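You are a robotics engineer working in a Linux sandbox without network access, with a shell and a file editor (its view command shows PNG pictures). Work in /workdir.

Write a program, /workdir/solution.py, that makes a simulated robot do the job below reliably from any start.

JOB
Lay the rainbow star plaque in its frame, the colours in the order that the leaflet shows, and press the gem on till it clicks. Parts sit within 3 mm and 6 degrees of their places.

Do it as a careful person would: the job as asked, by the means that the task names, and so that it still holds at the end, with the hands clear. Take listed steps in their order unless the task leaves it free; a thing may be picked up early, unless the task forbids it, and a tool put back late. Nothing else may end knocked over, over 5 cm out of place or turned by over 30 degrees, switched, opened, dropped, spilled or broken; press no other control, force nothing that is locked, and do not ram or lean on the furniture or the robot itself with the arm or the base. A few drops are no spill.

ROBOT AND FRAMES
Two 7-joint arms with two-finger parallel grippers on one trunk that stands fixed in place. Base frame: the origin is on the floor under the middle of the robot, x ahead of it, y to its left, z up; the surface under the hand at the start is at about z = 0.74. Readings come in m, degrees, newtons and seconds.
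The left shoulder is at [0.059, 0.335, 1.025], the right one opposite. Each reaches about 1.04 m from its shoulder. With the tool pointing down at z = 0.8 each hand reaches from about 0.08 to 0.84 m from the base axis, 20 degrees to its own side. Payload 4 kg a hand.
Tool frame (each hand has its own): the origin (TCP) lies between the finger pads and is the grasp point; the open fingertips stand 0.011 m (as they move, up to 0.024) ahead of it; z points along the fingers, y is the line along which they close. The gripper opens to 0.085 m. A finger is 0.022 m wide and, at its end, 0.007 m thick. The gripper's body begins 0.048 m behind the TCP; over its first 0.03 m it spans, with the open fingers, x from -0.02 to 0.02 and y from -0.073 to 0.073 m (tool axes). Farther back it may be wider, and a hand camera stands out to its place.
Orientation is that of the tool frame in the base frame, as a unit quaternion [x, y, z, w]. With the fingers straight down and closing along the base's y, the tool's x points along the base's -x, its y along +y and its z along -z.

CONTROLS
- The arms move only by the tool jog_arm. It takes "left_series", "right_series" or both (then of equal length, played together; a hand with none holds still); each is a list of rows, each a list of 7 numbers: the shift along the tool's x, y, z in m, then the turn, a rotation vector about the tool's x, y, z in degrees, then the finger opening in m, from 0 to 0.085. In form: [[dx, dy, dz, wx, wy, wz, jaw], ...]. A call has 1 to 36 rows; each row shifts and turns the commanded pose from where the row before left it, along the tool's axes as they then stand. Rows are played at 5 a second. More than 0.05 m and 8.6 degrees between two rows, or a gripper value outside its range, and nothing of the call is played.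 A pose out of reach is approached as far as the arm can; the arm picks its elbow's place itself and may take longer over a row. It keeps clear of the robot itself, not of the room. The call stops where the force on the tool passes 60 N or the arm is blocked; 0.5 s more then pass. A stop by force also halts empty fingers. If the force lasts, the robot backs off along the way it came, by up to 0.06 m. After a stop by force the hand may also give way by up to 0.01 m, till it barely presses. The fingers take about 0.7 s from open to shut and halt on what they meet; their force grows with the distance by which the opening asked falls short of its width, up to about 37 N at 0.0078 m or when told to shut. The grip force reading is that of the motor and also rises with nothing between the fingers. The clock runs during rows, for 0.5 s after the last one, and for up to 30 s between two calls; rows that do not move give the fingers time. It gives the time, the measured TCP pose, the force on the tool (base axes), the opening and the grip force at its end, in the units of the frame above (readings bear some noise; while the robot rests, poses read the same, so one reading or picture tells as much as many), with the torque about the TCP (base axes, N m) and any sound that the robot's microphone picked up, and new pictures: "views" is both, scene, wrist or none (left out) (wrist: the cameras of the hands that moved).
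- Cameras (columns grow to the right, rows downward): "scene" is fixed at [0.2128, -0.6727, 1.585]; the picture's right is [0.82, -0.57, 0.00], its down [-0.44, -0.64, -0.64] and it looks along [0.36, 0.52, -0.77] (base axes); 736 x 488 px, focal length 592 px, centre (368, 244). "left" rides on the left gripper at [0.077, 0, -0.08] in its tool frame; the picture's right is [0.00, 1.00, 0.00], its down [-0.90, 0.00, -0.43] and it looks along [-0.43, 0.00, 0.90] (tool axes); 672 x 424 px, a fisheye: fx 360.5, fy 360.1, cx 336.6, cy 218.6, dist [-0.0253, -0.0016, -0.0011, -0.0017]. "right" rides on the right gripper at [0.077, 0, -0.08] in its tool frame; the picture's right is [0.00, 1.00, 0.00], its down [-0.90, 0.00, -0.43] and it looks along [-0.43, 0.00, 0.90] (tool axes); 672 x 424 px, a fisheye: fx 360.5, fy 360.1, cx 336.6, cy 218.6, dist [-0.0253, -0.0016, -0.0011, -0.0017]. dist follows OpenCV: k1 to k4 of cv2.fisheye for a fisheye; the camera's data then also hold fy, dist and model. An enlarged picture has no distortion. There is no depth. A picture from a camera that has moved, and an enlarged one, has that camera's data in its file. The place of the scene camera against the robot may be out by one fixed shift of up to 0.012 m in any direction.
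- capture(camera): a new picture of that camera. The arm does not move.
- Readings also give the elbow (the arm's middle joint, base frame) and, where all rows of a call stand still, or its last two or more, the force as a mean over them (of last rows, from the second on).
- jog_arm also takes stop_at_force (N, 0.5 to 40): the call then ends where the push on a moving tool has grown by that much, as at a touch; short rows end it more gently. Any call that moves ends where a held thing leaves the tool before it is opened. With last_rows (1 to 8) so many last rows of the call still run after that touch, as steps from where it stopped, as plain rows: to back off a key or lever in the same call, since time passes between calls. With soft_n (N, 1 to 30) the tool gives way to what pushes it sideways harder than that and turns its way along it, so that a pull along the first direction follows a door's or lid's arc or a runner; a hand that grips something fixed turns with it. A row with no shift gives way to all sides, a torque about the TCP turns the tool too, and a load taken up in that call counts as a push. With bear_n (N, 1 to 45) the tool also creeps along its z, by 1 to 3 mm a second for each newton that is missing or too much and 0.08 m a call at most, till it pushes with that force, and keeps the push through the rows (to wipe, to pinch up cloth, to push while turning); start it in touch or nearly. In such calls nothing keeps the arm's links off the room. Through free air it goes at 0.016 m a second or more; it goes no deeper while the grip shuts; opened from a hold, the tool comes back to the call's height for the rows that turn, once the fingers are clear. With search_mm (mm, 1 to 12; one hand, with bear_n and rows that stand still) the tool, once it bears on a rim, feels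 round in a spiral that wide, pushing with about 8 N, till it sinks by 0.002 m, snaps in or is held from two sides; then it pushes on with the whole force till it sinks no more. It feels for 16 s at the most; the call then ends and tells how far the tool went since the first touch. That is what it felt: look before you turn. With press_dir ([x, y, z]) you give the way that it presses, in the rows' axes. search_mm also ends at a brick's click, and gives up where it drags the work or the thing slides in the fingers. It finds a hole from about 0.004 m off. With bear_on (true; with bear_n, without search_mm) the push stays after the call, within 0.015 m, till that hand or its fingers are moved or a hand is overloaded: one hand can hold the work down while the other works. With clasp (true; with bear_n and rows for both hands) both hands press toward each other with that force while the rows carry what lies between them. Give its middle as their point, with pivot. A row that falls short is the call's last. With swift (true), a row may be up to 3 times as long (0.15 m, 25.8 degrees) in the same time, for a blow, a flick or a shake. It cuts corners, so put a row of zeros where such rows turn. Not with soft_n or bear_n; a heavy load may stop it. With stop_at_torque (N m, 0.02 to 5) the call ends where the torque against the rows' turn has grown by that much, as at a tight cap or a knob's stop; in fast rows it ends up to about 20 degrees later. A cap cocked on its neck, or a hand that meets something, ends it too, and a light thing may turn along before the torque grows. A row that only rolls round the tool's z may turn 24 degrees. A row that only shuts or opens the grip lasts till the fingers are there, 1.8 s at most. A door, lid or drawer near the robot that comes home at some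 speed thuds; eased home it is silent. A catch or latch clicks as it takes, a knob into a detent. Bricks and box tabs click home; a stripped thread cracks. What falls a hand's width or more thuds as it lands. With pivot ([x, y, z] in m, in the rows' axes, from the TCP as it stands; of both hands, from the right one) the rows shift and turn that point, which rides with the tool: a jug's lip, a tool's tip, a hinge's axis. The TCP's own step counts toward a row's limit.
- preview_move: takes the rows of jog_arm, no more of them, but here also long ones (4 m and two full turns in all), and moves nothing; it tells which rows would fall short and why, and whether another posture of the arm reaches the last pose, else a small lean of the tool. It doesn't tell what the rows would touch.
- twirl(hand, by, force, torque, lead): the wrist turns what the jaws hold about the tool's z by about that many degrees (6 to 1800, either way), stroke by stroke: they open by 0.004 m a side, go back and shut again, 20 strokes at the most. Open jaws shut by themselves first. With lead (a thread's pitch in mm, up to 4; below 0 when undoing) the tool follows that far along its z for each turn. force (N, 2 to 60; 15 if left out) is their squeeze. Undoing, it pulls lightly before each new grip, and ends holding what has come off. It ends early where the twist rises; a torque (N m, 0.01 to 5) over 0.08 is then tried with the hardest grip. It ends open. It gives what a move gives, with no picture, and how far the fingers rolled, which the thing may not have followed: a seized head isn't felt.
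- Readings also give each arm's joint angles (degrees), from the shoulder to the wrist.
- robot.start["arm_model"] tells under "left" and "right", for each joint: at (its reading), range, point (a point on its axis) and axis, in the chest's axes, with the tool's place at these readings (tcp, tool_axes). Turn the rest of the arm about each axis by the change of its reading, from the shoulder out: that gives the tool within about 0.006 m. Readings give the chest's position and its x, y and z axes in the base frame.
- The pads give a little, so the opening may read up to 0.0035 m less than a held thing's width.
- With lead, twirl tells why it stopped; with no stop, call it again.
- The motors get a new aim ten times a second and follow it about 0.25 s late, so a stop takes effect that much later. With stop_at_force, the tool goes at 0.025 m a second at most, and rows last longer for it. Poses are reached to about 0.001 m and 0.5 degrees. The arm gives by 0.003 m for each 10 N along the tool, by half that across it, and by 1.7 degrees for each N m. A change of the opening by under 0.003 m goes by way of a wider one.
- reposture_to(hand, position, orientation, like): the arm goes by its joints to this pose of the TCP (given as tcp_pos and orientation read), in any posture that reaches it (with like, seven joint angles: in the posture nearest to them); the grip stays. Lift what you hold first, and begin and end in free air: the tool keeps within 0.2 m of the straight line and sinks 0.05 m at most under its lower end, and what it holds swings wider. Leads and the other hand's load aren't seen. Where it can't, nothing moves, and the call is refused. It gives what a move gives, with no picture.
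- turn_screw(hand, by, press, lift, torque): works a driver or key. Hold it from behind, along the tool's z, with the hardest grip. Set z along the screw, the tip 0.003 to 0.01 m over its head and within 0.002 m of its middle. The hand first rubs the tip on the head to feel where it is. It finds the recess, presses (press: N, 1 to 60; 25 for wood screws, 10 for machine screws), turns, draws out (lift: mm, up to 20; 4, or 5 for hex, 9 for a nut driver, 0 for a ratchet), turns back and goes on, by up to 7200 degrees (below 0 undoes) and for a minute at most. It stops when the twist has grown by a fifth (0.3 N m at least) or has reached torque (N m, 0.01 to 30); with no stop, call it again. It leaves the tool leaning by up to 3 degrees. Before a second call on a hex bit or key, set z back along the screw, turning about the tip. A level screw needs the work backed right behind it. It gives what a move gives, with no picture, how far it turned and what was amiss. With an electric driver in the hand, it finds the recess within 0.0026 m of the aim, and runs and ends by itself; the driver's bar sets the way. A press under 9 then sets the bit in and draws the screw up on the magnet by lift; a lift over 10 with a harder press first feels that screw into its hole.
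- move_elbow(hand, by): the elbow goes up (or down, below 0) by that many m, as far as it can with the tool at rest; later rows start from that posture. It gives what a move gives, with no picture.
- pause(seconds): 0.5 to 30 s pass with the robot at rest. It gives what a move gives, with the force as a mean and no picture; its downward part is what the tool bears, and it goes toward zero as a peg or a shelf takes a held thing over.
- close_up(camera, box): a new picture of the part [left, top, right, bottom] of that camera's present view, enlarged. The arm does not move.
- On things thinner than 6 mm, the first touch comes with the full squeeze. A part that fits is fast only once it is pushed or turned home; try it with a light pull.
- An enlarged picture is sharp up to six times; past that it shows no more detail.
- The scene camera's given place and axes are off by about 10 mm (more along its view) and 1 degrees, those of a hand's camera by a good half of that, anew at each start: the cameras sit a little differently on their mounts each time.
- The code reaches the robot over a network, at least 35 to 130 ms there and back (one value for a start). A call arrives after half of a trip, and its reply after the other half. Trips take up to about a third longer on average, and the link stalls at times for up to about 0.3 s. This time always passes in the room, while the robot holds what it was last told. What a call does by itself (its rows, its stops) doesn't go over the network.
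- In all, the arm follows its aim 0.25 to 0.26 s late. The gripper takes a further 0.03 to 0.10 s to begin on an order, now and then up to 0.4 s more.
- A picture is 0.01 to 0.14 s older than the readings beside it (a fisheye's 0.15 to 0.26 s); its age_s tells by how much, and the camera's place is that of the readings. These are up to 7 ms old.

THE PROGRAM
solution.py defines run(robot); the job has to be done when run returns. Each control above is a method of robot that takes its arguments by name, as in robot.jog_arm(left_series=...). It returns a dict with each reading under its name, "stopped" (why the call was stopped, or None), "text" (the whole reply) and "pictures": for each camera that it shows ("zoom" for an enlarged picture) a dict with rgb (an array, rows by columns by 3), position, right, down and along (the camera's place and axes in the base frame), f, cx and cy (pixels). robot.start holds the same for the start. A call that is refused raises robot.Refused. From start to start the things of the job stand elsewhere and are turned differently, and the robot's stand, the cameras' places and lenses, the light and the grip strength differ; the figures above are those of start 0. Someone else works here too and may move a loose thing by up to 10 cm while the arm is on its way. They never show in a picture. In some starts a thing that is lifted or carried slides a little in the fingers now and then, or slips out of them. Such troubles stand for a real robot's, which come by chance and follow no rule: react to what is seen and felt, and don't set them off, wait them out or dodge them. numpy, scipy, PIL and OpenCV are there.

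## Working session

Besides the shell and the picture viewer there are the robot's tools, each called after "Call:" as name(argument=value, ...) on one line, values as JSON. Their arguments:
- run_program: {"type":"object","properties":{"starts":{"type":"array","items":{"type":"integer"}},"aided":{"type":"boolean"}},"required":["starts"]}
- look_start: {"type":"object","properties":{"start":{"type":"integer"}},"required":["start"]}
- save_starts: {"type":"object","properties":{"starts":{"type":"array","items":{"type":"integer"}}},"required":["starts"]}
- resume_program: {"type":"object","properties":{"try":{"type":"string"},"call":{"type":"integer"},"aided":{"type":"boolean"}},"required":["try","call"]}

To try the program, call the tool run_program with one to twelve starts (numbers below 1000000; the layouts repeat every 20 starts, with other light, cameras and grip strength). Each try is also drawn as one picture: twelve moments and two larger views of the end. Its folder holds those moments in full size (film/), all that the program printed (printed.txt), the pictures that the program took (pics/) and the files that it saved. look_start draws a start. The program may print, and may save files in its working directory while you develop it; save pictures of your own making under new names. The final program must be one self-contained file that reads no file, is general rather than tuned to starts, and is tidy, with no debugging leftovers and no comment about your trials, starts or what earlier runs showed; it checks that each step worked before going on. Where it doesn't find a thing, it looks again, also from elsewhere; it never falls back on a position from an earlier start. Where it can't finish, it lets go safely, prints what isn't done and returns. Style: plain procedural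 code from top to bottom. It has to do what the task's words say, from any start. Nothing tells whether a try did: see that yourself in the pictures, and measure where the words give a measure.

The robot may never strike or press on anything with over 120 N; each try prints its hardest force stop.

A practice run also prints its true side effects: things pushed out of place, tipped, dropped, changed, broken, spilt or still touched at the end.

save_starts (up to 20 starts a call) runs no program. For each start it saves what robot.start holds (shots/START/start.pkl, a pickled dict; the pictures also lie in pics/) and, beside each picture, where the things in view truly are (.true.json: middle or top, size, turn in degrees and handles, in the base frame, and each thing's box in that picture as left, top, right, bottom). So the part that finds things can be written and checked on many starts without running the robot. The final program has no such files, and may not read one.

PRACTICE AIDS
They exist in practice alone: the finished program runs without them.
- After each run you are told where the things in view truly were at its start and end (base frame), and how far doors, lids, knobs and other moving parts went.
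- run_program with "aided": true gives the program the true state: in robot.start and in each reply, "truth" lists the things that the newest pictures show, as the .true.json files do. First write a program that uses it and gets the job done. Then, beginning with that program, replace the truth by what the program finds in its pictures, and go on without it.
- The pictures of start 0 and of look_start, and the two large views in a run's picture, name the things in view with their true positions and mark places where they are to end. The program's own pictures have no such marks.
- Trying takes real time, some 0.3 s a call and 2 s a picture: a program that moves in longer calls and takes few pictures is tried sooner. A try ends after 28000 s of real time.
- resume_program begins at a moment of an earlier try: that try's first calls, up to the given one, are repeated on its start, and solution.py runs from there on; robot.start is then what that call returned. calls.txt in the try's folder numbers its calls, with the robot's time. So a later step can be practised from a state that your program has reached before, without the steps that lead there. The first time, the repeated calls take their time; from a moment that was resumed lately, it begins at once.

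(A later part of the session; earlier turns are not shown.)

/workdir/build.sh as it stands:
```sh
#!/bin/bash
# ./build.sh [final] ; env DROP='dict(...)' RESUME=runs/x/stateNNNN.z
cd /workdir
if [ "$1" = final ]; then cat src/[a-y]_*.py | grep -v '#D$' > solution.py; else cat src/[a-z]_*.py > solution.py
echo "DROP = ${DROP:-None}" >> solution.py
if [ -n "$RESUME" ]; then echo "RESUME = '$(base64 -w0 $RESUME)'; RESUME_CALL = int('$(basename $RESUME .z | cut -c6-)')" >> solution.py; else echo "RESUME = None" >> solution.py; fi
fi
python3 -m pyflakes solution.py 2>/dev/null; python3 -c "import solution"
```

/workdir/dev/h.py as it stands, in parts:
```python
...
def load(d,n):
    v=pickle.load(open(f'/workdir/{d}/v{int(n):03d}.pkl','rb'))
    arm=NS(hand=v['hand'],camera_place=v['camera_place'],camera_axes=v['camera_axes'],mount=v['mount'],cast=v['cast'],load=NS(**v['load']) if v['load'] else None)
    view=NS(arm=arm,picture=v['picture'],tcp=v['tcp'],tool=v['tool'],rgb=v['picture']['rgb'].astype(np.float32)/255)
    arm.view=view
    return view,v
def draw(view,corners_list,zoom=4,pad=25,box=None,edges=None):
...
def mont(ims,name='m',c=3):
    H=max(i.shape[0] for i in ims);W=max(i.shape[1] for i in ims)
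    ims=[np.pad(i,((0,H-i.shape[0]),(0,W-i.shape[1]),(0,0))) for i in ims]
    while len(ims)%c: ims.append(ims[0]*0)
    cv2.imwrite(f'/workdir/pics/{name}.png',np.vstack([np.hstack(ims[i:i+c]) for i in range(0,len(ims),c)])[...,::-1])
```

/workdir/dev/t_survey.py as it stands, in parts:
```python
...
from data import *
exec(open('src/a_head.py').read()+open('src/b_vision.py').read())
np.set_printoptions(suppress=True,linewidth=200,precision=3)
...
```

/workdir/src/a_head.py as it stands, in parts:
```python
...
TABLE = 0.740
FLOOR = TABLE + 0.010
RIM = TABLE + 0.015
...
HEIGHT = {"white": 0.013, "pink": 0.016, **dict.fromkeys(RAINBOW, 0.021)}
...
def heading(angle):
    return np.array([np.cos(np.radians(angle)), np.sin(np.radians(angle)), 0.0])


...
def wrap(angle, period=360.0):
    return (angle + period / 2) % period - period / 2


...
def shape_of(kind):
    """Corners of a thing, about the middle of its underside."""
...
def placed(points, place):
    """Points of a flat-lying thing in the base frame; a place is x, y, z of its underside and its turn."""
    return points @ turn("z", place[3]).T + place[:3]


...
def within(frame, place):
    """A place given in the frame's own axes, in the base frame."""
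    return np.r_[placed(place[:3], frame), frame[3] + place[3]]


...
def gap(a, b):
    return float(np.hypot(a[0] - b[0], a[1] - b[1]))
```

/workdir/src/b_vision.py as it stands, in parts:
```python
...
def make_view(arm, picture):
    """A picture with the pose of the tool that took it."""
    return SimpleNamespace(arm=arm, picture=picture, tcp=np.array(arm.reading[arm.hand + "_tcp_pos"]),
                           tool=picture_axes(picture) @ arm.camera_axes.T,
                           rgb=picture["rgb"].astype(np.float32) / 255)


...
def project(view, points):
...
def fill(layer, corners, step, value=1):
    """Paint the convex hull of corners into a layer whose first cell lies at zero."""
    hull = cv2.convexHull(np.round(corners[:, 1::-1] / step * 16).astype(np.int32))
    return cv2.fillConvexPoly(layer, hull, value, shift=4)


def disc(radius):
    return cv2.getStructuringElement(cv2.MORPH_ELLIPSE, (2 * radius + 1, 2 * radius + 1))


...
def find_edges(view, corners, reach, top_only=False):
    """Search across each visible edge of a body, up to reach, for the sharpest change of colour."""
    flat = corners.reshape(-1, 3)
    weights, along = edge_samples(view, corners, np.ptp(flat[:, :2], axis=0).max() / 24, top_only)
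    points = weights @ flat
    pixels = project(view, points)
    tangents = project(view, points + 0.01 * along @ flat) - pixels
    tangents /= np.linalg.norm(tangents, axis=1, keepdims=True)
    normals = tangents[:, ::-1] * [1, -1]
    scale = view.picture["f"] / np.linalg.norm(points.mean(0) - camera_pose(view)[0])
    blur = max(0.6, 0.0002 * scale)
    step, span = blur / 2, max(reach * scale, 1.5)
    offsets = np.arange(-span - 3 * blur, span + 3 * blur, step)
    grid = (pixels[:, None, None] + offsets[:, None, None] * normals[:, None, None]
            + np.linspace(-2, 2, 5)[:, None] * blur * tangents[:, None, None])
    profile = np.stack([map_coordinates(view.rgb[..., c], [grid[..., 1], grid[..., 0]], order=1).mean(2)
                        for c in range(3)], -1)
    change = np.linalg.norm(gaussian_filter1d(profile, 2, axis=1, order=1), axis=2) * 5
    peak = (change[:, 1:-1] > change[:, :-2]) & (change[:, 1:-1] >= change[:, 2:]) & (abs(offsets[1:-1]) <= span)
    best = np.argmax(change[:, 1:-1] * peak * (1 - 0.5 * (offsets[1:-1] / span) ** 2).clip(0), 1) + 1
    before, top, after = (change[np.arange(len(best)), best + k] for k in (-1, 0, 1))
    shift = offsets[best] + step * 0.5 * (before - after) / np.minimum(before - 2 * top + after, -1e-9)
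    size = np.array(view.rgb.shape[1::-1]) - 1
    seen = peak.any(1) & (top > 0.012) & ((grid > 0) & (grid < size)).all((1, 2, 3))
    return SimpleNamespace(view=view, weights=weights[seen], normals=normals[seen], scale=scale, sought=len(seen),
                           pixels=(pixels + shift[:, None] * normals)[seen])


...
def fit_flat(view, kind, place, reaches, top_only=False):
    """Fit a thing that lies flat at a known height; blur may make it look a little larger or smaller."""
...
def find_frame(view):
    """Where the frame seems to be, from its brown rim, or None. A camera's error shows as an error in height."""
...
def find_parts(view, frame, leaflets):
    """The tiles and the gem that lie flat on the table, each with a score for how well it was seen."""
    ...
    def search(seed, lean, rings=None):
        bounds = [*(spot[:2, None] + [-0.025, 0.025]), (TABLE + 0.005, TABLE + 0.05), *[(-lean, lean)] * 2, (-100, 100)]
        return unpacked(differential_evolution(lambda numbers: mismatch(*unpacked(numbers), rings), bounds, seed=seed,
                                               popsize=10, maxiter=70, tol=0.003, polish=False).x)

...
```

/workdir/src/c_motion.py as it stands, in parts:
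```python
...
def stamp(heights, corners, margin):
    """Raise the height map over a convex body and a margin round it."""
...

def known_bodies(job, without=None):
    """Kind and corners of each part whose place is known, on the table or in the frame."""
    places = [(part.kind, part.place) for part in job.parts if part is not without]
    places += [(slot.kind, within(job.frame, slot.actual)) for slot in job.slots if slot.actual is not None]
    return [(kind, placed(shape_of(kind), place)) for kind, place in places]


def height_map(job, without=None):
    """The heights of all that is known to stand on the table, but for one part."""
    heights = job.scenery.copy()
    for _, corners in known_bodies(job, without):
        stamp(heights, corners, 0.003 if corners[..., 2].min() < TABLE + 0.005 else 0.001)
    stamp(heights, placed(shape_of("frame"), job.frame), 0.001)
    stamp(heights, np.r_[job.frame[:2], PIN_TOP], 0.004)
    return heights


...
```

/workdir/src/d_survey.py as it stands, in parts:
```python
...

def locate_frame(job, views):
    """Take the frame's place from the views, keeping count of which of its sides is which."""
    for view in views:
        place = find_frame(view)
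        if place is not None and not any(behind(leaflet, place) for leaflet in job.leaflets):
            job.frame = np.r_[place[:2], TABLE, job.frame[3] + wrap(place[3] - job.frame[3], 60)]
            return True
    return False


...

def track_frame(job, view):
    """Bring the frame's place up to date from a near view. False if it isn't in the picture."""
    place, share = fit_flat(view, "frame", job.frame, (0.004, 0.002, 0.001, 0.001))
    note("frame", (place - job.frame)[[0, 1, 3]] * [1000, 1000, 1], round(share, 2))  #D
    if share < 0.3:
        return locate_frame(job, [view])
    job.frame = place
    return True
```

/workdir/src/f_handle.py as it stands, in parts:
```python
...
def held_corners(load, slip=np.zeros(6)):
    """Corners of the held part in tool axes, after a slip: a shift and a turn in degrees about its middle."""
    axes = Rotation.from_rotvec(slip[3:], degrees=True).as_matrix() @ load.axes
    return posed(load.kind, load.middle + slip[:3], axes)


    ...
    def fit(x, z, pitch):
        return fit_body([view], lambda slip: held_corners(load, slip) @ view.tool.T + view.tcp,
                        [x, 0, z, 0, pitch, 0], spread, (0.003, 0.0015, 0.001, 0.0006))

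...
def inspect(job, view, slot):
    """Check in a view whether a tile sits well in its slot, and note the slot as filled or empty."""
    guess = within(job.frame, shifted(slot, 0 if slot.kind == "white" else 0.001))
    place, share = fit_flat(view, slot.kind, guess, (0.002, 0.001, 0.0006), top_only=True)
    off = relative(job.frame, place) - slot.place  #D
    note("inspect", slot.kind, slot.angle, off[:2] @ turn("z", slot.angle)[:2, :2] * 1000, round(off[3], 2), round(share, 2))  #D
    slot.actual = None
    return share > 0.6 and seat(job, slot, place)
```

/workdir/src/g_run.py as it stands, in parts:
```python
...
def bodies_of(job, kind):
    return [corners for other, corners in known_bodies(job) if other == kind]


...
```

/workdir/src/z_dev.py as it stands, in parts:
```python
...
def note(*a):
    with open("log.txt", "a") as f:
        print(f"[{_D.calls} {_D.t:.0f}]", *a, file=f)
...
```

```bash
cd /workdir && python3 - <<'E'
p='src/d_survey.py'; s=open(p).read()
old=s[s.index("def track_frame("):]
new='''def track_frame(job, view):
    """Bring the frame's place up to date from a near view. False if it can't be made out there."""
    reaches = (0.004, 0.002, 0.001, 0.001)
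    place, share = fit_flat(view, "frame", job.frame, reaches)
    if share < 0.8:
        found = find_frame(view)
        if found is not None:
            refit = fit_flat(view, "frame", same_side_first(job, found), reaches)
            place, share = max((place, share), refit, key=lambda fit: fit[1])
    note("frame", (place - job.frame)[[0, 1, 3]] * [1000, 1000, 1], round(share, 2))  #D
    track_frame.q = share  #D
    if share > 0.45:
        job.frame = place
    return share > 0.45
'''
s=s.replace(old,new)
s=s.replace('''def locate_frame(job, views):
    """Take the frame's place from the views, keeping count of which of its sides is which."""
''','''def same_side_first(job, place):
    """A newly found place of the frame, turned so that its six sides count as they did before."""
    return np.r_[place[:2], TABLE, job.frame[3] + wrap(place[3] - job.frame[3], 60)]


def locate_frame(job, views):
''').replace('''            job.frame = np.r_[place[:2], TABLE, job.frame[3] + wrap(place[3] - job.frame[3], 60)]
''','''            job.frame = same_side_first(job, place)
''')
open(p,'w').write(s)
E
./build.sh && cd dev && cat > t_tf.py <<'E'
from h import *
import re,glob,time
S.note=lambda *a:None
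rng=np.random.default_rng(0)
rows=[]
for d in sorted(glob.glob('/workdir/runs/01[125]_*')):
    last=None; ns=[]
    for l in open(d+'/log.txt'):
        m=re.search(r'VIEW(\d+)',l)
        if m: last=int(m.group(1))
        m=re.search(r'\] frame .* ([\d.]+)$',l)
        if m and last not in ns: ns.append(last)
    for n in rng.choice(ns[:40],10):
        view,v=load(d[9:],n)
        tr=[t for t in v['truth'] or [] if 'frame' in t['name']]
        if not tr: continue
        true=np.array(tr[0]['centre'])
        f=v['frame'].copy(); f[:2]=true[:2]; f[3]+=S.wrap(tr[0]['yaw']-30-f[3],60)
        job=NS(frame=f.copy(),leaflets=[]); ok0=S.track_frame(job,view); q0=S.track_frame.q; f0=job.frame
        r=rng.choice([.006,.012,.02,.03,.05])
        job.frame=f0+np.r_[S.heading(rng.uniform(0,360))*r,rng.uniform(-5,5)]
        t=time.time(); ok=S.track_frame(job,view)
        rows.append((d[-7:],n,v['load'] is not None,ok0,round(q0,2),round(S.gap(f0,true)*1000,1),r,ok,round(S.track_frame.q,2),round(S.gap(job.frame,f0)*1000,1),round(time.time()-t,1)))
        if not ok or S.gap(job.frame,f0)>.0005 or q0<.62 or S.gap(f0,true)>.0015: print(*rows[-1],flush=True)
print(len(rows),np.mean([r[-1] for r in rows]),np.percentile([r[4] for r in rows],[0,5,25,50]))
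E
python3 t_tf.py
```

```text
_start1 30 True True 0.51 2.2 0.05 True 0.51 0.0 2.3
_start1 16 True True 0.59 1.0 0.006 True 0.5 3.9 1.9
_start5 28 True True 0.71 0.8 0.03 False 0.25 30.0 1.9
_start7 16 True True 0.68 1.5 0.02 True 0.68 0.0 2.2
_start8 19 True True 0.62 0.8 0.006 True 0.62 0.0 1.9
start16 170 True True 0.6 0.5 0.006 True 0.6 0.0 1.7
start16 171 True True 0.6 1.0 0.05 True 0.6 0.0 2.0
start17 89 True True 0.65 0.5 0.05 False 0.21 50.0 1.6
140 1.7821428571428573 [0.51 0.65 0.76 0.83]
```

```bash
cd /workdir/dev && cat > t_x.py <<'E'
from h import *
S.note=lambda *a:None
ims=[]
for d,n in (('runs/011_start1',30),('runs/011_start1',16),('runs/011_start7',16),('runs/011_start8',19)):
    view,v=load(d,n); tr=[t for t in v['truth'] or [] if 'frame' in t['name']][0]
    f=v['frame'].copy(); f[:2]=tr['centre'][:2]; f[3]+=S.wrap(tr['yaw']-30-f[3],60)
    job=NS(frame=f.copy(),leaflets=[]); S.track_frame(job,view); print(f,job.frame,v['frame'],tr)
    c=S.placed(S.shape_of('frame'),job.frame)
    ims.append(draw(view,[c],zoom=1,box=(0,0,672,424),edges=S.find_edges(view,c,.001)))
mont(ims,c=2)
E
python3 t_x.py
```

```text
[ 0.679 -0.044  0.74  -8.   ] [ 0.68  -0.042  0.74  -7.66 ] [ 0.679 -0.044  0.74  -7.839] {'name': 'plaque frame', 'centre': [0.679, -0.044, 0.759], 'size': [0.188, 0.163, 0.038], 'yaw': 82.0, 'tilt': 0, 'foot_top_z': [0.74, 0.778]}
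[ 0.674 -0.04   0.74  -7.   ] [ 0.675 -0.04   0.74  -6.423] [ 0.675 -0.04   0.74  -6.457] {'name': 'plaque frame', 'centre': [0.674, -0.04, 0.759], 'size': [0.188, 0.163, 0.038], 'yaw': 83.0, 'tilt': 0, 'foot_top_z': [0.74, 0.778]}
[ 0.664 -0.13   0.74   0.   ] [ 0.664 -0.129  0.74  -0.489] [ 0.664 -0.13   0.74   0.044] {'name': 'plaque frame', 'centre': [0.664, -0.13, 0.759], 'size': [0.188, 0.163, 0.038], 'yaw': -90.0, 'tilt': 0, 'foot_top_z': [0.74, 0.778]}
[ 0.695  0.099  0.74  -8.   ] [ 0.695  0.098  0.74  -7.42 ] [ 0.695  0.099  0.74  -7.531] {'name': 'plaque frame', 'centre': [0.695, 0.099, 0.759], 'size': [0.188, 0.163, 0.038], 'yaw': -98.0, 'tilt': 0, 'foot_top_z': [0.74, 0.778]}
```

View /workdir/pics/m.png

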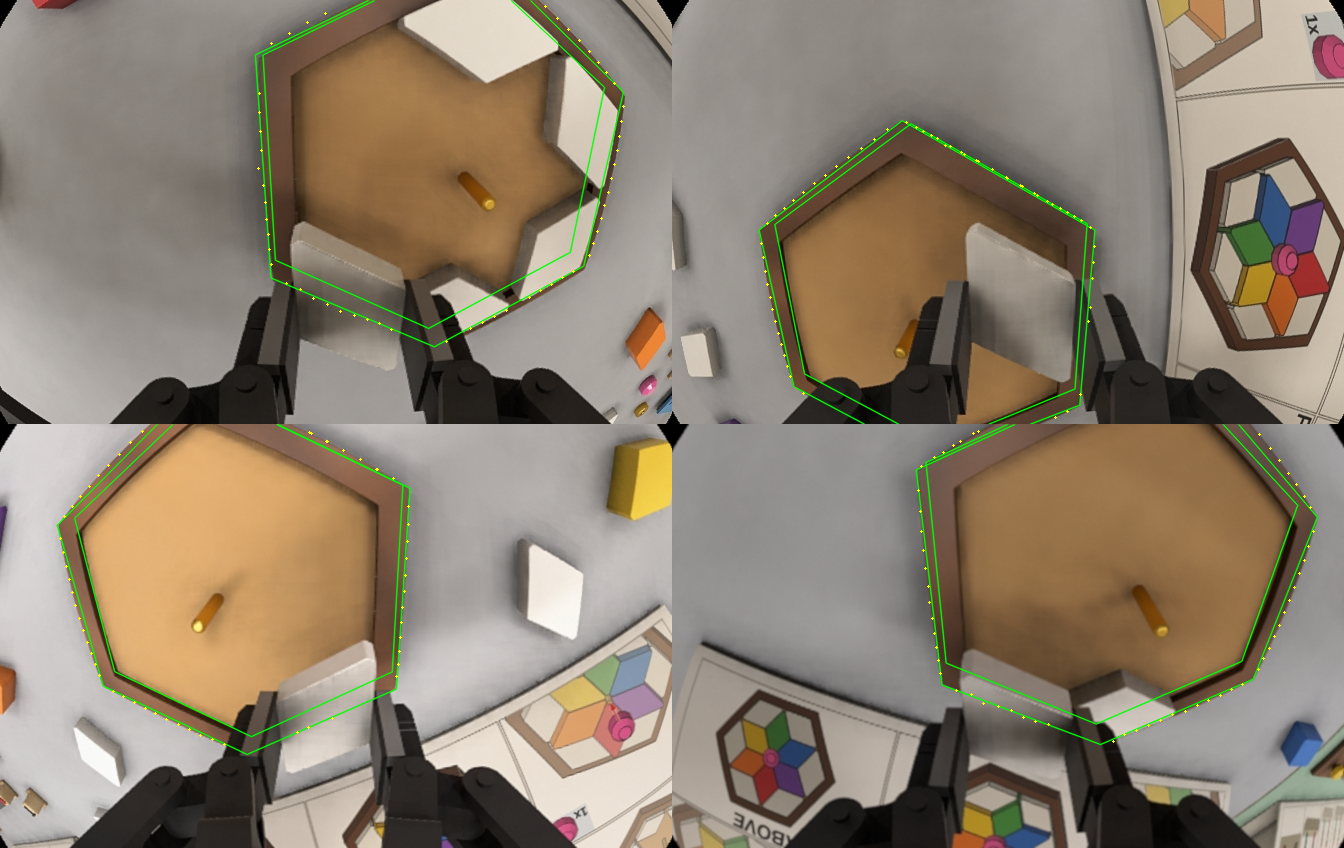

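```bash
cd /workdir && for d in runs/01[0-5]_*; do echo $d $(grep -h MISHAP $d/log.txt | sed 's/.*MISHAP //; s/[0-9.]*//g' | cut -c1-45 | sort | uniq -c | sort -rn | awk '{$1=$1; printf "%s; ", $0}'); done | cut -c1-420
```

```text
runs/010_start1 3 the white part isn't where it was;
runs/010_start2
runs/010_start3
runs/010_start4 1 the right hand didn't get there: stopped in r;
runs/011_start1 1 the fingers didn't close on the part;
runs/011_start4 1 the fingers didn't close on the part;
runs/011_start5
runs/011_start7 1 the fingers didn't close on the part;
runs/011_start8 19 no yellow part is to be seen; 3 the left hand didn't get there: stopped in ro;
runs/011_start9 1 the left hand didn't get there: stopped in ro; 1 the fingers didn't close on the part;
runs/012_start10
runs/012_start11 1 the fingers landed on something; 1 the fingers didn't close on the part;
runs/012_start12
runs/012_start14 26 the white tile doesn't go in; 2 the left hand didn't get there: stopped in ro; 1 this grip no longer suits the slot; 1 the part left the fingers;
runs/012_start15
runs/012_start6 23 the white part isn't where it was; 2 no white part is to be seen;
runs/013_start13 15 the left hand didn't get there: out of reach; 6 the fingers can't get at the stray white part; 4 PROVOKED white; 1 this grip no longer suits the slot; 1 PROVOKED yellow; 1 PROVOKED red; 1 PROVOKED pink; 1 PROVOKED green;
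runs/013_start16 27 the right hand didn't get there: out of reach; 2 PROVOKED white; 1 the fingers didn't close on the part;
runs/014_start16
runs/015_start16 26 the fingers can't get at the stray white part; 2 PROVOKED white; 1 the white tile doesn't go in; 1 the fingers didn't close on the part;
runs/015_start17 17 the fingers can't get at the stray white part; 6 PROVOKED white; 1 the white part is out of reach; 1 PROVOKED yellow; 1 PROVOKED red; 1 PROVOKED purple; 1 PROVOKED orange; 1 PROVOKED green; 1 PROVOKED blue;grep: runs/014_start16/log.txt: No such file or directory
```

```bash
cd /workdir && python3 - <<'E'
p='src/b_vision.py'; s=open(p).read()
s=s.replace('''                           rgb=picture["rgb"].astype(np.float32) / 255)
''','''                           rgb=picture["rgb"].astype(np.float32) / 255, hidden=np.zeros(picture["rgb"].shape[:2]))
''')
s=s.replace('''def disc(radius):''','''def masked(view, bodies, level):
    """A copy of a view, marked where the bodies hide what lies at this level."""
    hidden = np.zeros(view.hidden.shape, np.uint8)
    for corners in bodies:
        if corners[..., 2].max() > level + 0.002:
            fill(hidden, project(view, np.maximum(corners.reshape(-1, 3), [-np.inf, -np.inf, level]))[:, ::-1], 1)
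    return SimpleNamespace(**{**vars(view), "hidden": cv2.dilate(hidden, disc(2))})


def disc(radius):''')
s=s.replace('''    seen = peak.any(1) & (top > 0.012) & ((grid > 0) & (grid < size)).all((1, 2, 3))
    return SimpleNamespace(view=view, weights=weights[seen], normals=normals[seen], scale=scale, sought=len(seen),
                           pixels=(pixels + shift[:, None] * normals)[seen])
''','''    in_sight = map_coordinates(view.hidden, pixels.T[::-1], order=0) == 0
    seen = in_sight & peak.any(1) & (top > 0.012) & ((grid > 0) & (grid < size)).all((1, 2, 3))
    return SimpleNamespace(view=view, weights=weights[seen], normals=normals[seen], scale=scale,
                           pixels=(pixels + shift[:, None] * normals)[seen], sought=max(in_sight.sum(), len(seen) / 3))
''')
open(p,'w').write(s)
p='src/d_survey.py'; s=open(p).read()
s=s.replace('''    reaches = (0.004, 0.002, 0.001, 0.001)
    place, share = fit_flat(view, "frame", job.frame, reaches)
''','''    def fit(guess):
        bodies = seated_bodies(job, guess)
        if view.arm.load:
            bodies.append(held_corners(view.arm.load) @ view.tool.T + view.tcp)
        return fit_flat(masked(view, bodies, RIM), "frame", guess, (0.004, 0.002, 0.001, 0.001))

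    place, share = fit(job.frame)
''').replace('''            refit = fit_flat(view, "frame", same_side_first(job, found), reaches)
            place, share = max((place, share), refit, key=lambda fit: fit[1])
''','''            place, share = max((place, share), fit(same_side_first(job, found)), key=lambda result: result[1])
''').replace('''False if it can't be made out there."""
''','''False if it can't be made out there."""

''')
open(p,'w').write(s)
p='src/c_motion.py'; s=open(p).read()
old=s[s.index("def known_bodies("):s.index("def height_map(")]
new='''def table_bodies(job, kind=None, without=None):
    """Corners of the parts, all or of one kind, that are known to lie on the table."""
    return [placed(shape_of(part.kind), part.place) for part in job.parts
            if part is not without and kind in (None, part.kind)]


def seated_bodies(job, frame, kind=None):
    """Corners of the parts, all or of one kind, that sit in the frame when it is at this place."""
    return [placed(shape_of(slot.kind), within(frame, slot.actual)) for slot in job.slots
            if slot.actual is not None and kind in (None, slot.kind)]


'''
s=s.replace(old,new)
s=s.replace('''    for _, corners in known_bodies(job, without):
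        stamp(heights, corners, 0.003 if corners[..., 2].min() < TABLE + 0.005 else 0.001)
    stamp(heights, placed(shape_of("frame"), job.frame), 0.001)
''','''    for corners in table_bodies(job, without=without):
        stamp(heights, corners, 0.003)
    for corners in seated_bodies(job, job.frame) + [placed(shape_of("frame"), job.frame)]:
        stamp(heights, corners, 0.001)
''')
open(p,'w').write(s)
p='src/g_run.py'; s=open(p).read()
s=s.replace('''    return [corners for other, corners in known_bodies(job) if other == kind]
''','''    return table_bodies(job, kind) + seated_bodies(job, job.frame, kind)
''')
open(p,'w').write(s)
p='src/f_handle.py'; s=open(p).read()
s=s.replace('''    place, share = fit_flat(view, slot.kind, guess, (0.002, 0.001, 0.0006), top_only=True)
''','''    view = masked(view, seated_bodies(job, job.frame), FLOOR + HEIGHT[slot.kind])
    place, share = fit_flat(view, slot.kind, guess, (0.002, 0.001, 0.0006), top_only=True)
''')
open(p,'w').write(s)
p='dev/h.py'; s=open(p).read()
s=s.replace("astype(np.float32)/255)","astype(np.float32)/255,hidden=np.zeros(v['picture']['rgb'].shape[:2]))")
open(p,'w').write(s)
p='dev/t_tf.py'; s=open(p).read()
s=s.replace("job=NS(frame=f.copy(),leaflets=[])","job=NS(frame=f.copy(),leaflets=[],slots=[NS(**s) for s in v['slots']])")
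open(p,'w').write(s)
E
./build.sh; cd dev; python3 - <<'E'
import pickle,glob
for d in ('011_start1','012_start6','015_start16'):
    v=pickle.load(open(f'/workdir/runs/{d}/v030.pkl','rb')); print(v.keys(), v['load'] and v['load'].keys(), v.get('slots',[None])[0])
E
```

```text
dict_keys(['hand', 'picture', 'tcp', 'tool', 'mount', 'cast', 'frame', 'load', 'truth', 'camera_place', 'camera_axes', 'slots', 'leaflets']) dict_keys(['kind', 'width', 'position', 'axes']) {'kind': 'white', 'angle': 30, 'actual': array([5.19864998e-02, 3.04505602e-02, 1.00000000e-02, 1.20021837e+02]), 'place': array([5.23945369e-02, 3.02500000e-02, 1.00000000e-02, 1.20000000e+02])}
dict_keys(['hand', 'picture', 'tcp', 'tool', 'mount', 'cast', 'frame', 'load', 'truth', 'camera_place', 'camera_axes', 'slots', 'leaflets']) None {'kind': 'white', 'angle': 30, 'actual': array([5.23386430e-02, 2.96382451e-02, 1.00000000e-02, 1.19949410e+02]), 'place': array([5.23945369e-02, 3.02500000e-02, 1.00000000e-02, 1.20000000e+02])}
dict_keys(['hand', 'picture', 'tcp', 'tool', 'mount', 'cast', 'frame', 'load', 'truth', 'camera_place', 'camera_axes', 'slots', 'leaflets']) dict_keys(['kind', 'width', 'middle', 'axes']) {'kind': 'white', 'angle': 30, 'actual': array([5.20977882e-02, 2.97892954e-02, 1.00000000e-02, 1.19854885e+02]), 'tries': 1, 'place': array([5.23945369e-02, 3.02500000e-02, 1.00000000e-02, 1.20000000e+02])}
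```

```bash
cd /workdir/dev && python3 - <<'E'
p='h.py'; s=open(p).read()
s=s.replace("    arm=NS(hand","    if v['load'] and 'middle' not in v['load']: v['load']['middle']=v['load']['position']+v['load']['axes'][:,2]*S.HEIGHT[v['load']['kind']]/2\n    arm=NS(hand")
open(p,'w').write(s)
E
cat > t_audit.py <<'E'
from h import *
import re,glob
out=[]
S.note=lambda *a: out.append(a)
for d in sorted(glob.glob('/workdir/runs/01[35]_*')):
    L=open(d+'/log.txt').read(); last=None; ns=[]
    for l in L.split('\n'):
        m=re.search(r'VIEW(\d+)',l)
        if m: last=int(m.group(1))
        if '] tidy' in l and last not in ns: ns.append(last)
    prev=None
    for n in ns:
        view,v=load(d[9:],n); job=NS(frame=v['frame'],slots=[NS(**s) for s in v['slots']],parts=[],leaflets=v['leaflets'])
        key=[s.actual is None for s in job.slots]
        if key==prev: continue
        prev=key
        S.track_frame(job,view); row=[]
        for s in job.slots[:12]:
            if s.actual is not None:
                a=s.actual; S.inspect(job,view,s); o=out[-1]; s.actual=a
                t=min([t for t in v['truth'] if 'tile' in t['name']],key=lambda t:S.gap(t['centre'],S.within(job.frame,s.place)))
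                row.append('%s%.2f/%.1f/%.1f'%(s.kind[0],o[-1],np.hypot(*o[3]),S.gap(t['centre'],S.within(job.frame,s.place))*1000))
        print(d[-2:],n,round(S.track_frame.q,2),*row)
E
python3 t_tf.py & python3 t_audit.py > /tmp/audit.txt; wait; cat /tmp/audit.txt
```

```text
_start1 30 True True 0.75 0.1 0.05 False 0.42 50.0 2.0
_start1 16 True True 0.59 1.0 0.006 True 0.51 3.9 1.8
_start5 28 True True 0.75 0.8 0.03 False 0.27 30.0 1.9
_start7 16 True True 0.73 1.5 0.02 True 0.73 0.0 1.7
start17 89 True True 0.75 0.5 0.05 False 0.18 50.0 1.3
140 1.6707142857142858 [0.59  0.689 0.78  0.85 ]
13 20 1.0 w1.00/0.3/1.3
13 29 1.0 w1.00/0.5/0.4 w1.00/0.3/0.1
13 44 0.97 w1.00/0.8/1.2 w1.00/0.4/0.6 w1.00/0.3/0.7
13 67 1.0 w1.00/0.9/1.0 w1.00/0.4/0.4 w1.00/0.3/0.6 w1.00/0.4/0.2
13 79 1.0 w1.00/0.9/1.6 w1.00/0.5/1.2 w1.00/0.3/0.8 w1.00/1.9/1.6 w1.00/0.3/0.7 w1.00/0.8/1.2
13 93 1.0 w1.00/0.8/1.4 w1.00/0.4/0.9 w1.00/0.3/0.7 w1.00/0.6/0.8 w1.00/0.6/1.2
13 115 0.97 w1.00/0.4/0.8 w0.85/0.5/0.5 w1.00/0.3/0.8 w1.00/0.8/0.5 w1.00/0.3/1.1 w1.00/1.0/0.3 r0.44/1.1/2.0 o0.69/1.7/1.8
13 138 1.0 w0.83/0.6/1.3 w1.00/0.3/0.3 w1.00/0.3/1.1 w1.00/0.6/0.5 w1.00/0.6/0.0 w1.00/1.0/2.0 r0.98/1.8/1.2 o0.94/1.5/1.5 y1.00/0.8/1.3
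13 181 1.0 w1.00/0.2/0.8 w1.00/0.3/0.7 w1.00/0.2/1.3 w1.00/0.3/0.8 w1.00/0.5/1.3 w1.00/0.8/0.5 r1.00/1.7/0.9 o0.96/2.0/1.1 y0.97/1.2/1.5 g0.96/2.1/2.3 b1.00/1.3/1.5 p0.98/0.8/0.6
16 17 1.0
16 32 1.0 w1.00/0.5/1.1
16 48 1.0 w1.00/0.5/0.9 w1.00/2.5/1.9 w1.00/0.5/1.4
16 20 0.99 w0.52/0.7/0.3
16 25 1.0
16 34 1.0 w1.00/0.5/1.0 w1.00/1.1/1.6
16 71 1.0
16 173 1.0 w0.31/1.6/13.4 w0.45/2.3/10.0
16 184 1.0 w0.24/2.1/12.9
17 17 0.97
17 28 0.96 w1.00/0.2/0.8
17 39 0.89 w1.00/0.3/0.9 w1.00/1.1/0.7
17 50 0.97 w1.00/0.2/1.2 w1.00/1.2/0.7 w1.00/0.5/0.7
17 71 0.96 w1.00/0.2/0.9 w1.00/1.2/1.1 w1.00/0.6/0.7 w1.00/0.4/0.7
17 77 0.96 w1.00/0.1/0.6 w1.00/1.2/0.5 w0.87/0.3/0.9 w0.98/0.5/0.5 w1.00/0.1/1.1
17 93 0.9 w0.77/0.4/1.2 w1.00/1.2/1.6 w1.00/0.4/1.0 w1.00/0.5/0.3 w1.00/0.3/0.8 w0.70/0.4/1.0
17 104 0.94 w1.00/0.0/1.2 w1.00/1.4/1.1 w1.00/0.4/1.0 w1.00/0.5/0.7 w1.00/0.2/1.3 w1.00/0.6/1.3 r0.94/1.0/0.9
17 110 0.97 w1.00/0.1/0.8 w1.00/0.1/1.3 w1.00/0.2/0.9 w0.82/0.6/1.4 w1.00/0.2/0.6 w1.00/0.7/1.1 r0.96/1.0/0.9 o0.94/1.2/0.5
17 121 0.9 w1.00/0.0/1.4 w1.00/0.2/0.8 w0.78/0.2/0.4 w1.00/0.1/0.7 w1.00/0.1/0.4 w1.00/0.6/1.9 r0.94/1.1/1.0 o0.63/0.9/1.3 y0.61/1.1/1.1
17 132 0.94 w1.00/0.1/0.8 w1.00/0.1/0.9 w1.00/0.3/0.1 w0.97/0.3/0.4 w1.00/1.9/1.0 w1.00/0.6/1.6 r0.98/1.0/1.5 o0.92/1.3/1.0 y1.00/1.1/0.8 g0.96/1.4/1.8
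17 139 0.96 w1.00/0.1/0.7 w1.00/0.2/0.7 w1.00/0.3/0.2 w1.00/0.1/0.5 w1.00/0.4/1.3 w1.00/0.1/0.5 r0.96/0.9/1.4 o0.92/1.3/1.2 y1.00/1.0/0.8 g0.93/1.4/1.8 b0.97/1.5/1.3
17 144 1.0 w1.00/0.7/0.6 w1.00/0.1/0.7 w1.00/0.2/0.4 w1.00/0.3/0.7 w1.00/0.3/1.2 w1.00/0.5/1.3 r0.89/1.3/1.6 o1.00/1.1/1.3 y1.00/0.8/1.4 g1.00/1.6/1.7 b1.00/1.3/2.0 p0.87/0.5/0.5
17 149 0.97 w1.00/0.2/1.1 w1.00/0.2/0.4 w1.00/0.1/0.6 w1.00/0.4/0.9 w1.00/0.2/1.3 r0.96/1.2/1.8 o0.94/1.3/1.0 y1.00/1.0/1.0 g0.93/1.3/1.5 b0.98/1.5/2.2 p1.00/0.3/0.7
```

```bash
cd /workdir && grep -n "^\[2[56][0-9] " runs/015_start17/log.txt | cut -c1-210 | head -40; ls runs/015_start17/state* | tr '\n' ' ' | sed 's/runs.015_start17.//g'
```

```text
503:[250 845]   mv l [ 0.428 -0.201  0.768 53.562  0.     0.   ] [-0.1  0.5  0.7] [ 0.2  0.2 -0.2] w 0.0341 F [-0.4, -0.4, 0.5] j7 62.7 ez 1.2193   
504:[250 845] gripped 0.0341 22.8
505:[251 847]   mv l [ 0.428 -0.201  0.815 53.562  0.     0.   ] [ 0.4 -0.3  2.6] [-0.   0.3 -0.2] w 0.0341 F [-0.8, -0.2, 0.2] j7 63.3 ez 1.2422   
506:[251 847] travel left 1 0.002
507:[252 849]   mv l [ 0.641 -0.038  0.831 91.362 10.776 -7.001] [ 0.8  0.8 -1.4] [ 0.   0.  -0.1] w 0.0341 F [0.7, 0.0, -0.4] j7 47.1 ez 1.1945   
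508:[253 851]   mv l [ 0.641 -0.038  0.831 91.362 10.776 -7.001] [ 0.7  0.6 -1.2] [ 0.   0.  -0.1] w 0.0591 F [0.2, 0.5, 0.0] j7 47.1 ez 1.1945   
509:[253 851] MISHAP PROVOKED white
510:[254 852]   mv l [ 0.641 -0.038  0.831 91.362 10.776 -7.001] [ 0.8  0.6 -0.1] [ 0.   0.  -0.1] w 0.0664 F [0.5, 1.2, -0.5] j7 47.1 ez 1.1945   
511:[255 854]   mv l [ 0.633 -0.038  0.899 91.362 10.776 -7.001] [-0.3 -1.2  0.8] [ 0.   0.  -0.1] w 0.0664 F [0.0, 0.6, 0.0] j7 48.4 ez 1.2182  VIEW76 
512:[255 854] travel left 1 0.002
513:[256 862]   mv l [ 0.38   0.38   1.05  28.048  0.     0.   ] [-1.6 -0.4 -1.2] [ 0.1 -0.1  0.3] w 0.0664 F [0.6, -0.5, 0.0] j7 159.5 ez 1.4449   
514:[257 862] straighten [-42.6, 4.7, -36.1, 102.1, 3.0, 74.1, 157.4] [-0.2  0.3 -0.5]
515:[257 862] travel left 1 0.002
516:[258 868]   mv l [ 0.663  0.018  0.882 -7.523  0.     0.   ] [ 0.5 -0.1 -0. ] [ 0.   0.2 -0. ] w 0.0854 F [-0.8, 0.5, -1.4] j7 149.7 ez 1.2088  VIEW77 
517:[258 868] frame [-0.055  0.645 -0.003] 0.96
518:[258 868] tidy [('white', array([ 0.646, -0.004,  0.755]))]
519:[258 868] travel left 1 0.002
520:[259 873]   mv l [ 0.62  -0.005  0.88   0.119 12.     0.   ] [-0.8 -0.3 -0.4] [ 0.1  0.1 -0.1] w 0.0854 F [-0.7, 0.1, -0.2] j7 125.9 ez 1.2898  VIEW78 
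521:[259 873] travel left 1 0.002
522:[260 878]   mv l [  0.647  -0.004   0.882 110.119   0.      0.   ] [0.1 1.  0.7] [ 0.2 -0.1 -0. ] w 0.0854 F [0.0, 1.0, 0.7] j7 35.7 ez 1.2351  VIEW79 
523:[260 878] travel left 1 0.002
524:[261 882]   mv l [  0.656   0.004   0.882 220.119   6.      0.   ] [-0.5  0.2  1.2] [-0.1  0.  -0.1] w 0.0854 F [-0.1, 0.4, -0.6] j7 -65.7 ez 1.2104  VIEW80 
525:[261 882]   fit [  0.644  -0.005   0.767 -17.196 -32.211 -71.91 ] 0.43 -731
526:[261 882]   fit [  0.644  -0.005   0.767 -17.3   -32.129 -71.972] 0.43 -732
527:[261 882]   fit [  0.644  -0.005   0.767 -16.723 -32.714 -71.777] 0.45 -729
528:[261 882]   fit [  0.644  -0.005   0.767 -16.82  -32.636 -71.85 ] 0.46 -728
529:[261 882] stray white [ 0.646 -0.004  0.755] [ 0.644 -0.005  0.767] -73 36 0.46 TRUE low  [0.645, -0.008, 0.764] yaw -68.0 tilt 15
530:[261 882] inspect white 30 [-0.118  0.086] 0.12 1.0
531:[261 882] inspect white -30 [-0.698 -0.916] -0.18 1.0
532:[261 882] inspect white -90 [-0.296  0.093] -0.34 0.87
533:[261 882] inspect white -150 [-0.142 -0.488] -0.04 0.98
534:[261 882] inspect white -210 [0.078 0.091] 0.11 1.0
535:[261 882] MISHAP the white part is out of reach
536:[262 890]   mv l [  0.656   0.004   0.882 220.119   6.      0.   ] [-0.5 -0.1 -0.2] [-0.1  0.  -0.1] w 0.0854 F [-0.1, -0.4, 0.2] j7 -65.7 ez 1.2104   
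537:[263 891]   mv l [  0.656   0.004   0.9   220.119   6.      0.   ] [-0.2  0.1  0.1] [-0.1  0.  -0.1] w 0.0854 F [-0.2, 0.3, 0.0] j7 -66.0 ez 1.2099  VIEW81 
538:[263 891] travel left 1 0.002
539:[264 902]   mv l [ 0.392  0.363  1.043 35.216  0.27   0.   ] [-0.5  0.5  1.6] [ 0.1 -0.2  0.1] w 0.0854 F [-0.6, 0.9, 0.6] j7 145.9 ez 1.4403   
540:[265 903]   mv l [ 0.38   0.38   1.05  28.048  0.     0.   ] [-0.9  1.5  1.1] [ 0.  0. -0.] w 0.0854 F [0.1, 0.3, 0.4] j7 158.2 ez 1.4452   
541:[266 903] straighten [-42.7, 4.7, -36.2, 101.9, 2.9, 74.3, 157.8] [-0.3 -0.1  0.1]
542:[266 903] travel left 1 0.002
state0021.z state0028.z state0052.z state0065.z state0074.z state0098.z state0113.z state0120.z state0146.z state0159.z state0166.z state0174.z state0183.z state0208.z state0221.z state0228.z state0233.z state0246.z state0253.z state0261.z state0286.z state0299.z state0306.z state0329.z state0341.z state0350.z state0355.z state0369.z state0379.z state0402.z state0414.z state0423.z state0447.z state0459.z state0466.z state0472.z state0488.z state0495.z state0500.z state0520.z state0529.z state0538.z state0547.z state0556.z state0565.z state0574.z state0583.z state0592.z state0601.z state0610.z state0619.z state0628.z state0637.z state0646.z 
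```

```bash
cd /workdir/dev && cat > t_x.py <<'E'
from h import *
import zlib
S.note=lambda *a:None
d=pickle.loads(zlib.decompress(open('/workdir/runs/015_start17/state0253.z','rb').read()))
print([(p.kind,p.place.round(3).tolist()) for p in d['parts']])
ims=[]
for n in (76,77):
    view,v=load('runs/015_start17',n)
    ps=S.find_parts(view,v['frame'],v['leaflets']); print([(p.kind,p.place.round(3).tolist(),np.round(p.q,2)) for p in ps])
    ims.append(draw(view,[S.placed(S.shape_of(p.kind),p.place) for p in ps+[p for p in d['parts'] if p.kind=='white']]+[S.placed(S.shape_of('frame'),v['frame'])],zoom=1,box=(0,0,672,424)))
print([(t['name'],t['centre']) for t in v['truth']])
mont(ims,c=2)
E
python3 t_x.py
```

```text
[('blue', [0.793, 0.263, 0.74, 73.352]), ('pink', [0.587, -0.126, 0.74, 0.938]), ('green', [0.769, -0.33, 0.74, 102.402]), ('orange', [0.746, -0.19, 0.74, 88.878]), ('yellow', [0.569, 0.306, 0.74, 146.183]), ('purple', [0.524, 0.016, 0.74, 9.438]), ('red', [0.569, 0.221, 0.74, 92.917])]
[('white', [1.077, 0.248, 0.74, 40.334], array([0.94, 0.6 ])), ('red', [0.571, 0.224, 0.74, 92.086], array([0.96, 0.98])), ('yellow', [0.57, 0.311, 0.74, 145.379], array([0.96, 0.95])), ('purple', [0.525, 0.016, 0.74, 9.991], array([0.93, 0.97]))]
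[('red', [0.571, 0.222, 0.74, 92.76], array([0.96, 0.88])), ('orange', [0.748, -0.19, 0.74, 89.162], array([1.  , 0.95])), ('green', [0.771, -0.329, 0.74, 103.612], array([0.91, 0.94])), ('blue', [0.793, 0.263, 0.74, 73.45], array([0.97, 0.9 ])), ('pink', [0.587, -0.127, 0.74, 2.177], array([0.86, 0.8 ]))]
[('plaque frame', [0.663, 0.019, 0.759]), ('low diamond tile', [0.716, 0.048, 0.756]), ('tall diamond tile', [0.569, 0.221, 0.75]), ('low diamond tile', [0.611, 0.05, 0.756]), ('tall diamond tile', [0.751, -0.189, 0.75]), ('low diamond tile', [0.61, -0.01, 0.756]), ('tall diamond tile', [0.567, 0.306, 0.75]), ('low diamond tile', [0.714, -0.013, 0.756]), ('tall diamond tile', [0.775, -0.329, 0.75]), ('low diamond tile', [0.662, -0.041, 0.756]), ('tall diamond tile', [0.789, 0.263, 0.75]), ('low diamond tile', [0.645, -0.008, 0.764]), ('tall diamond tile', [0.525, 0.014, 0.75]), ('centre gem', [0.588, -0.128, 0.748]), ('leaflet', [0.922, -0.04, 0.873]), ('letter a block', [0.604, -0.42, 0.753])]
```

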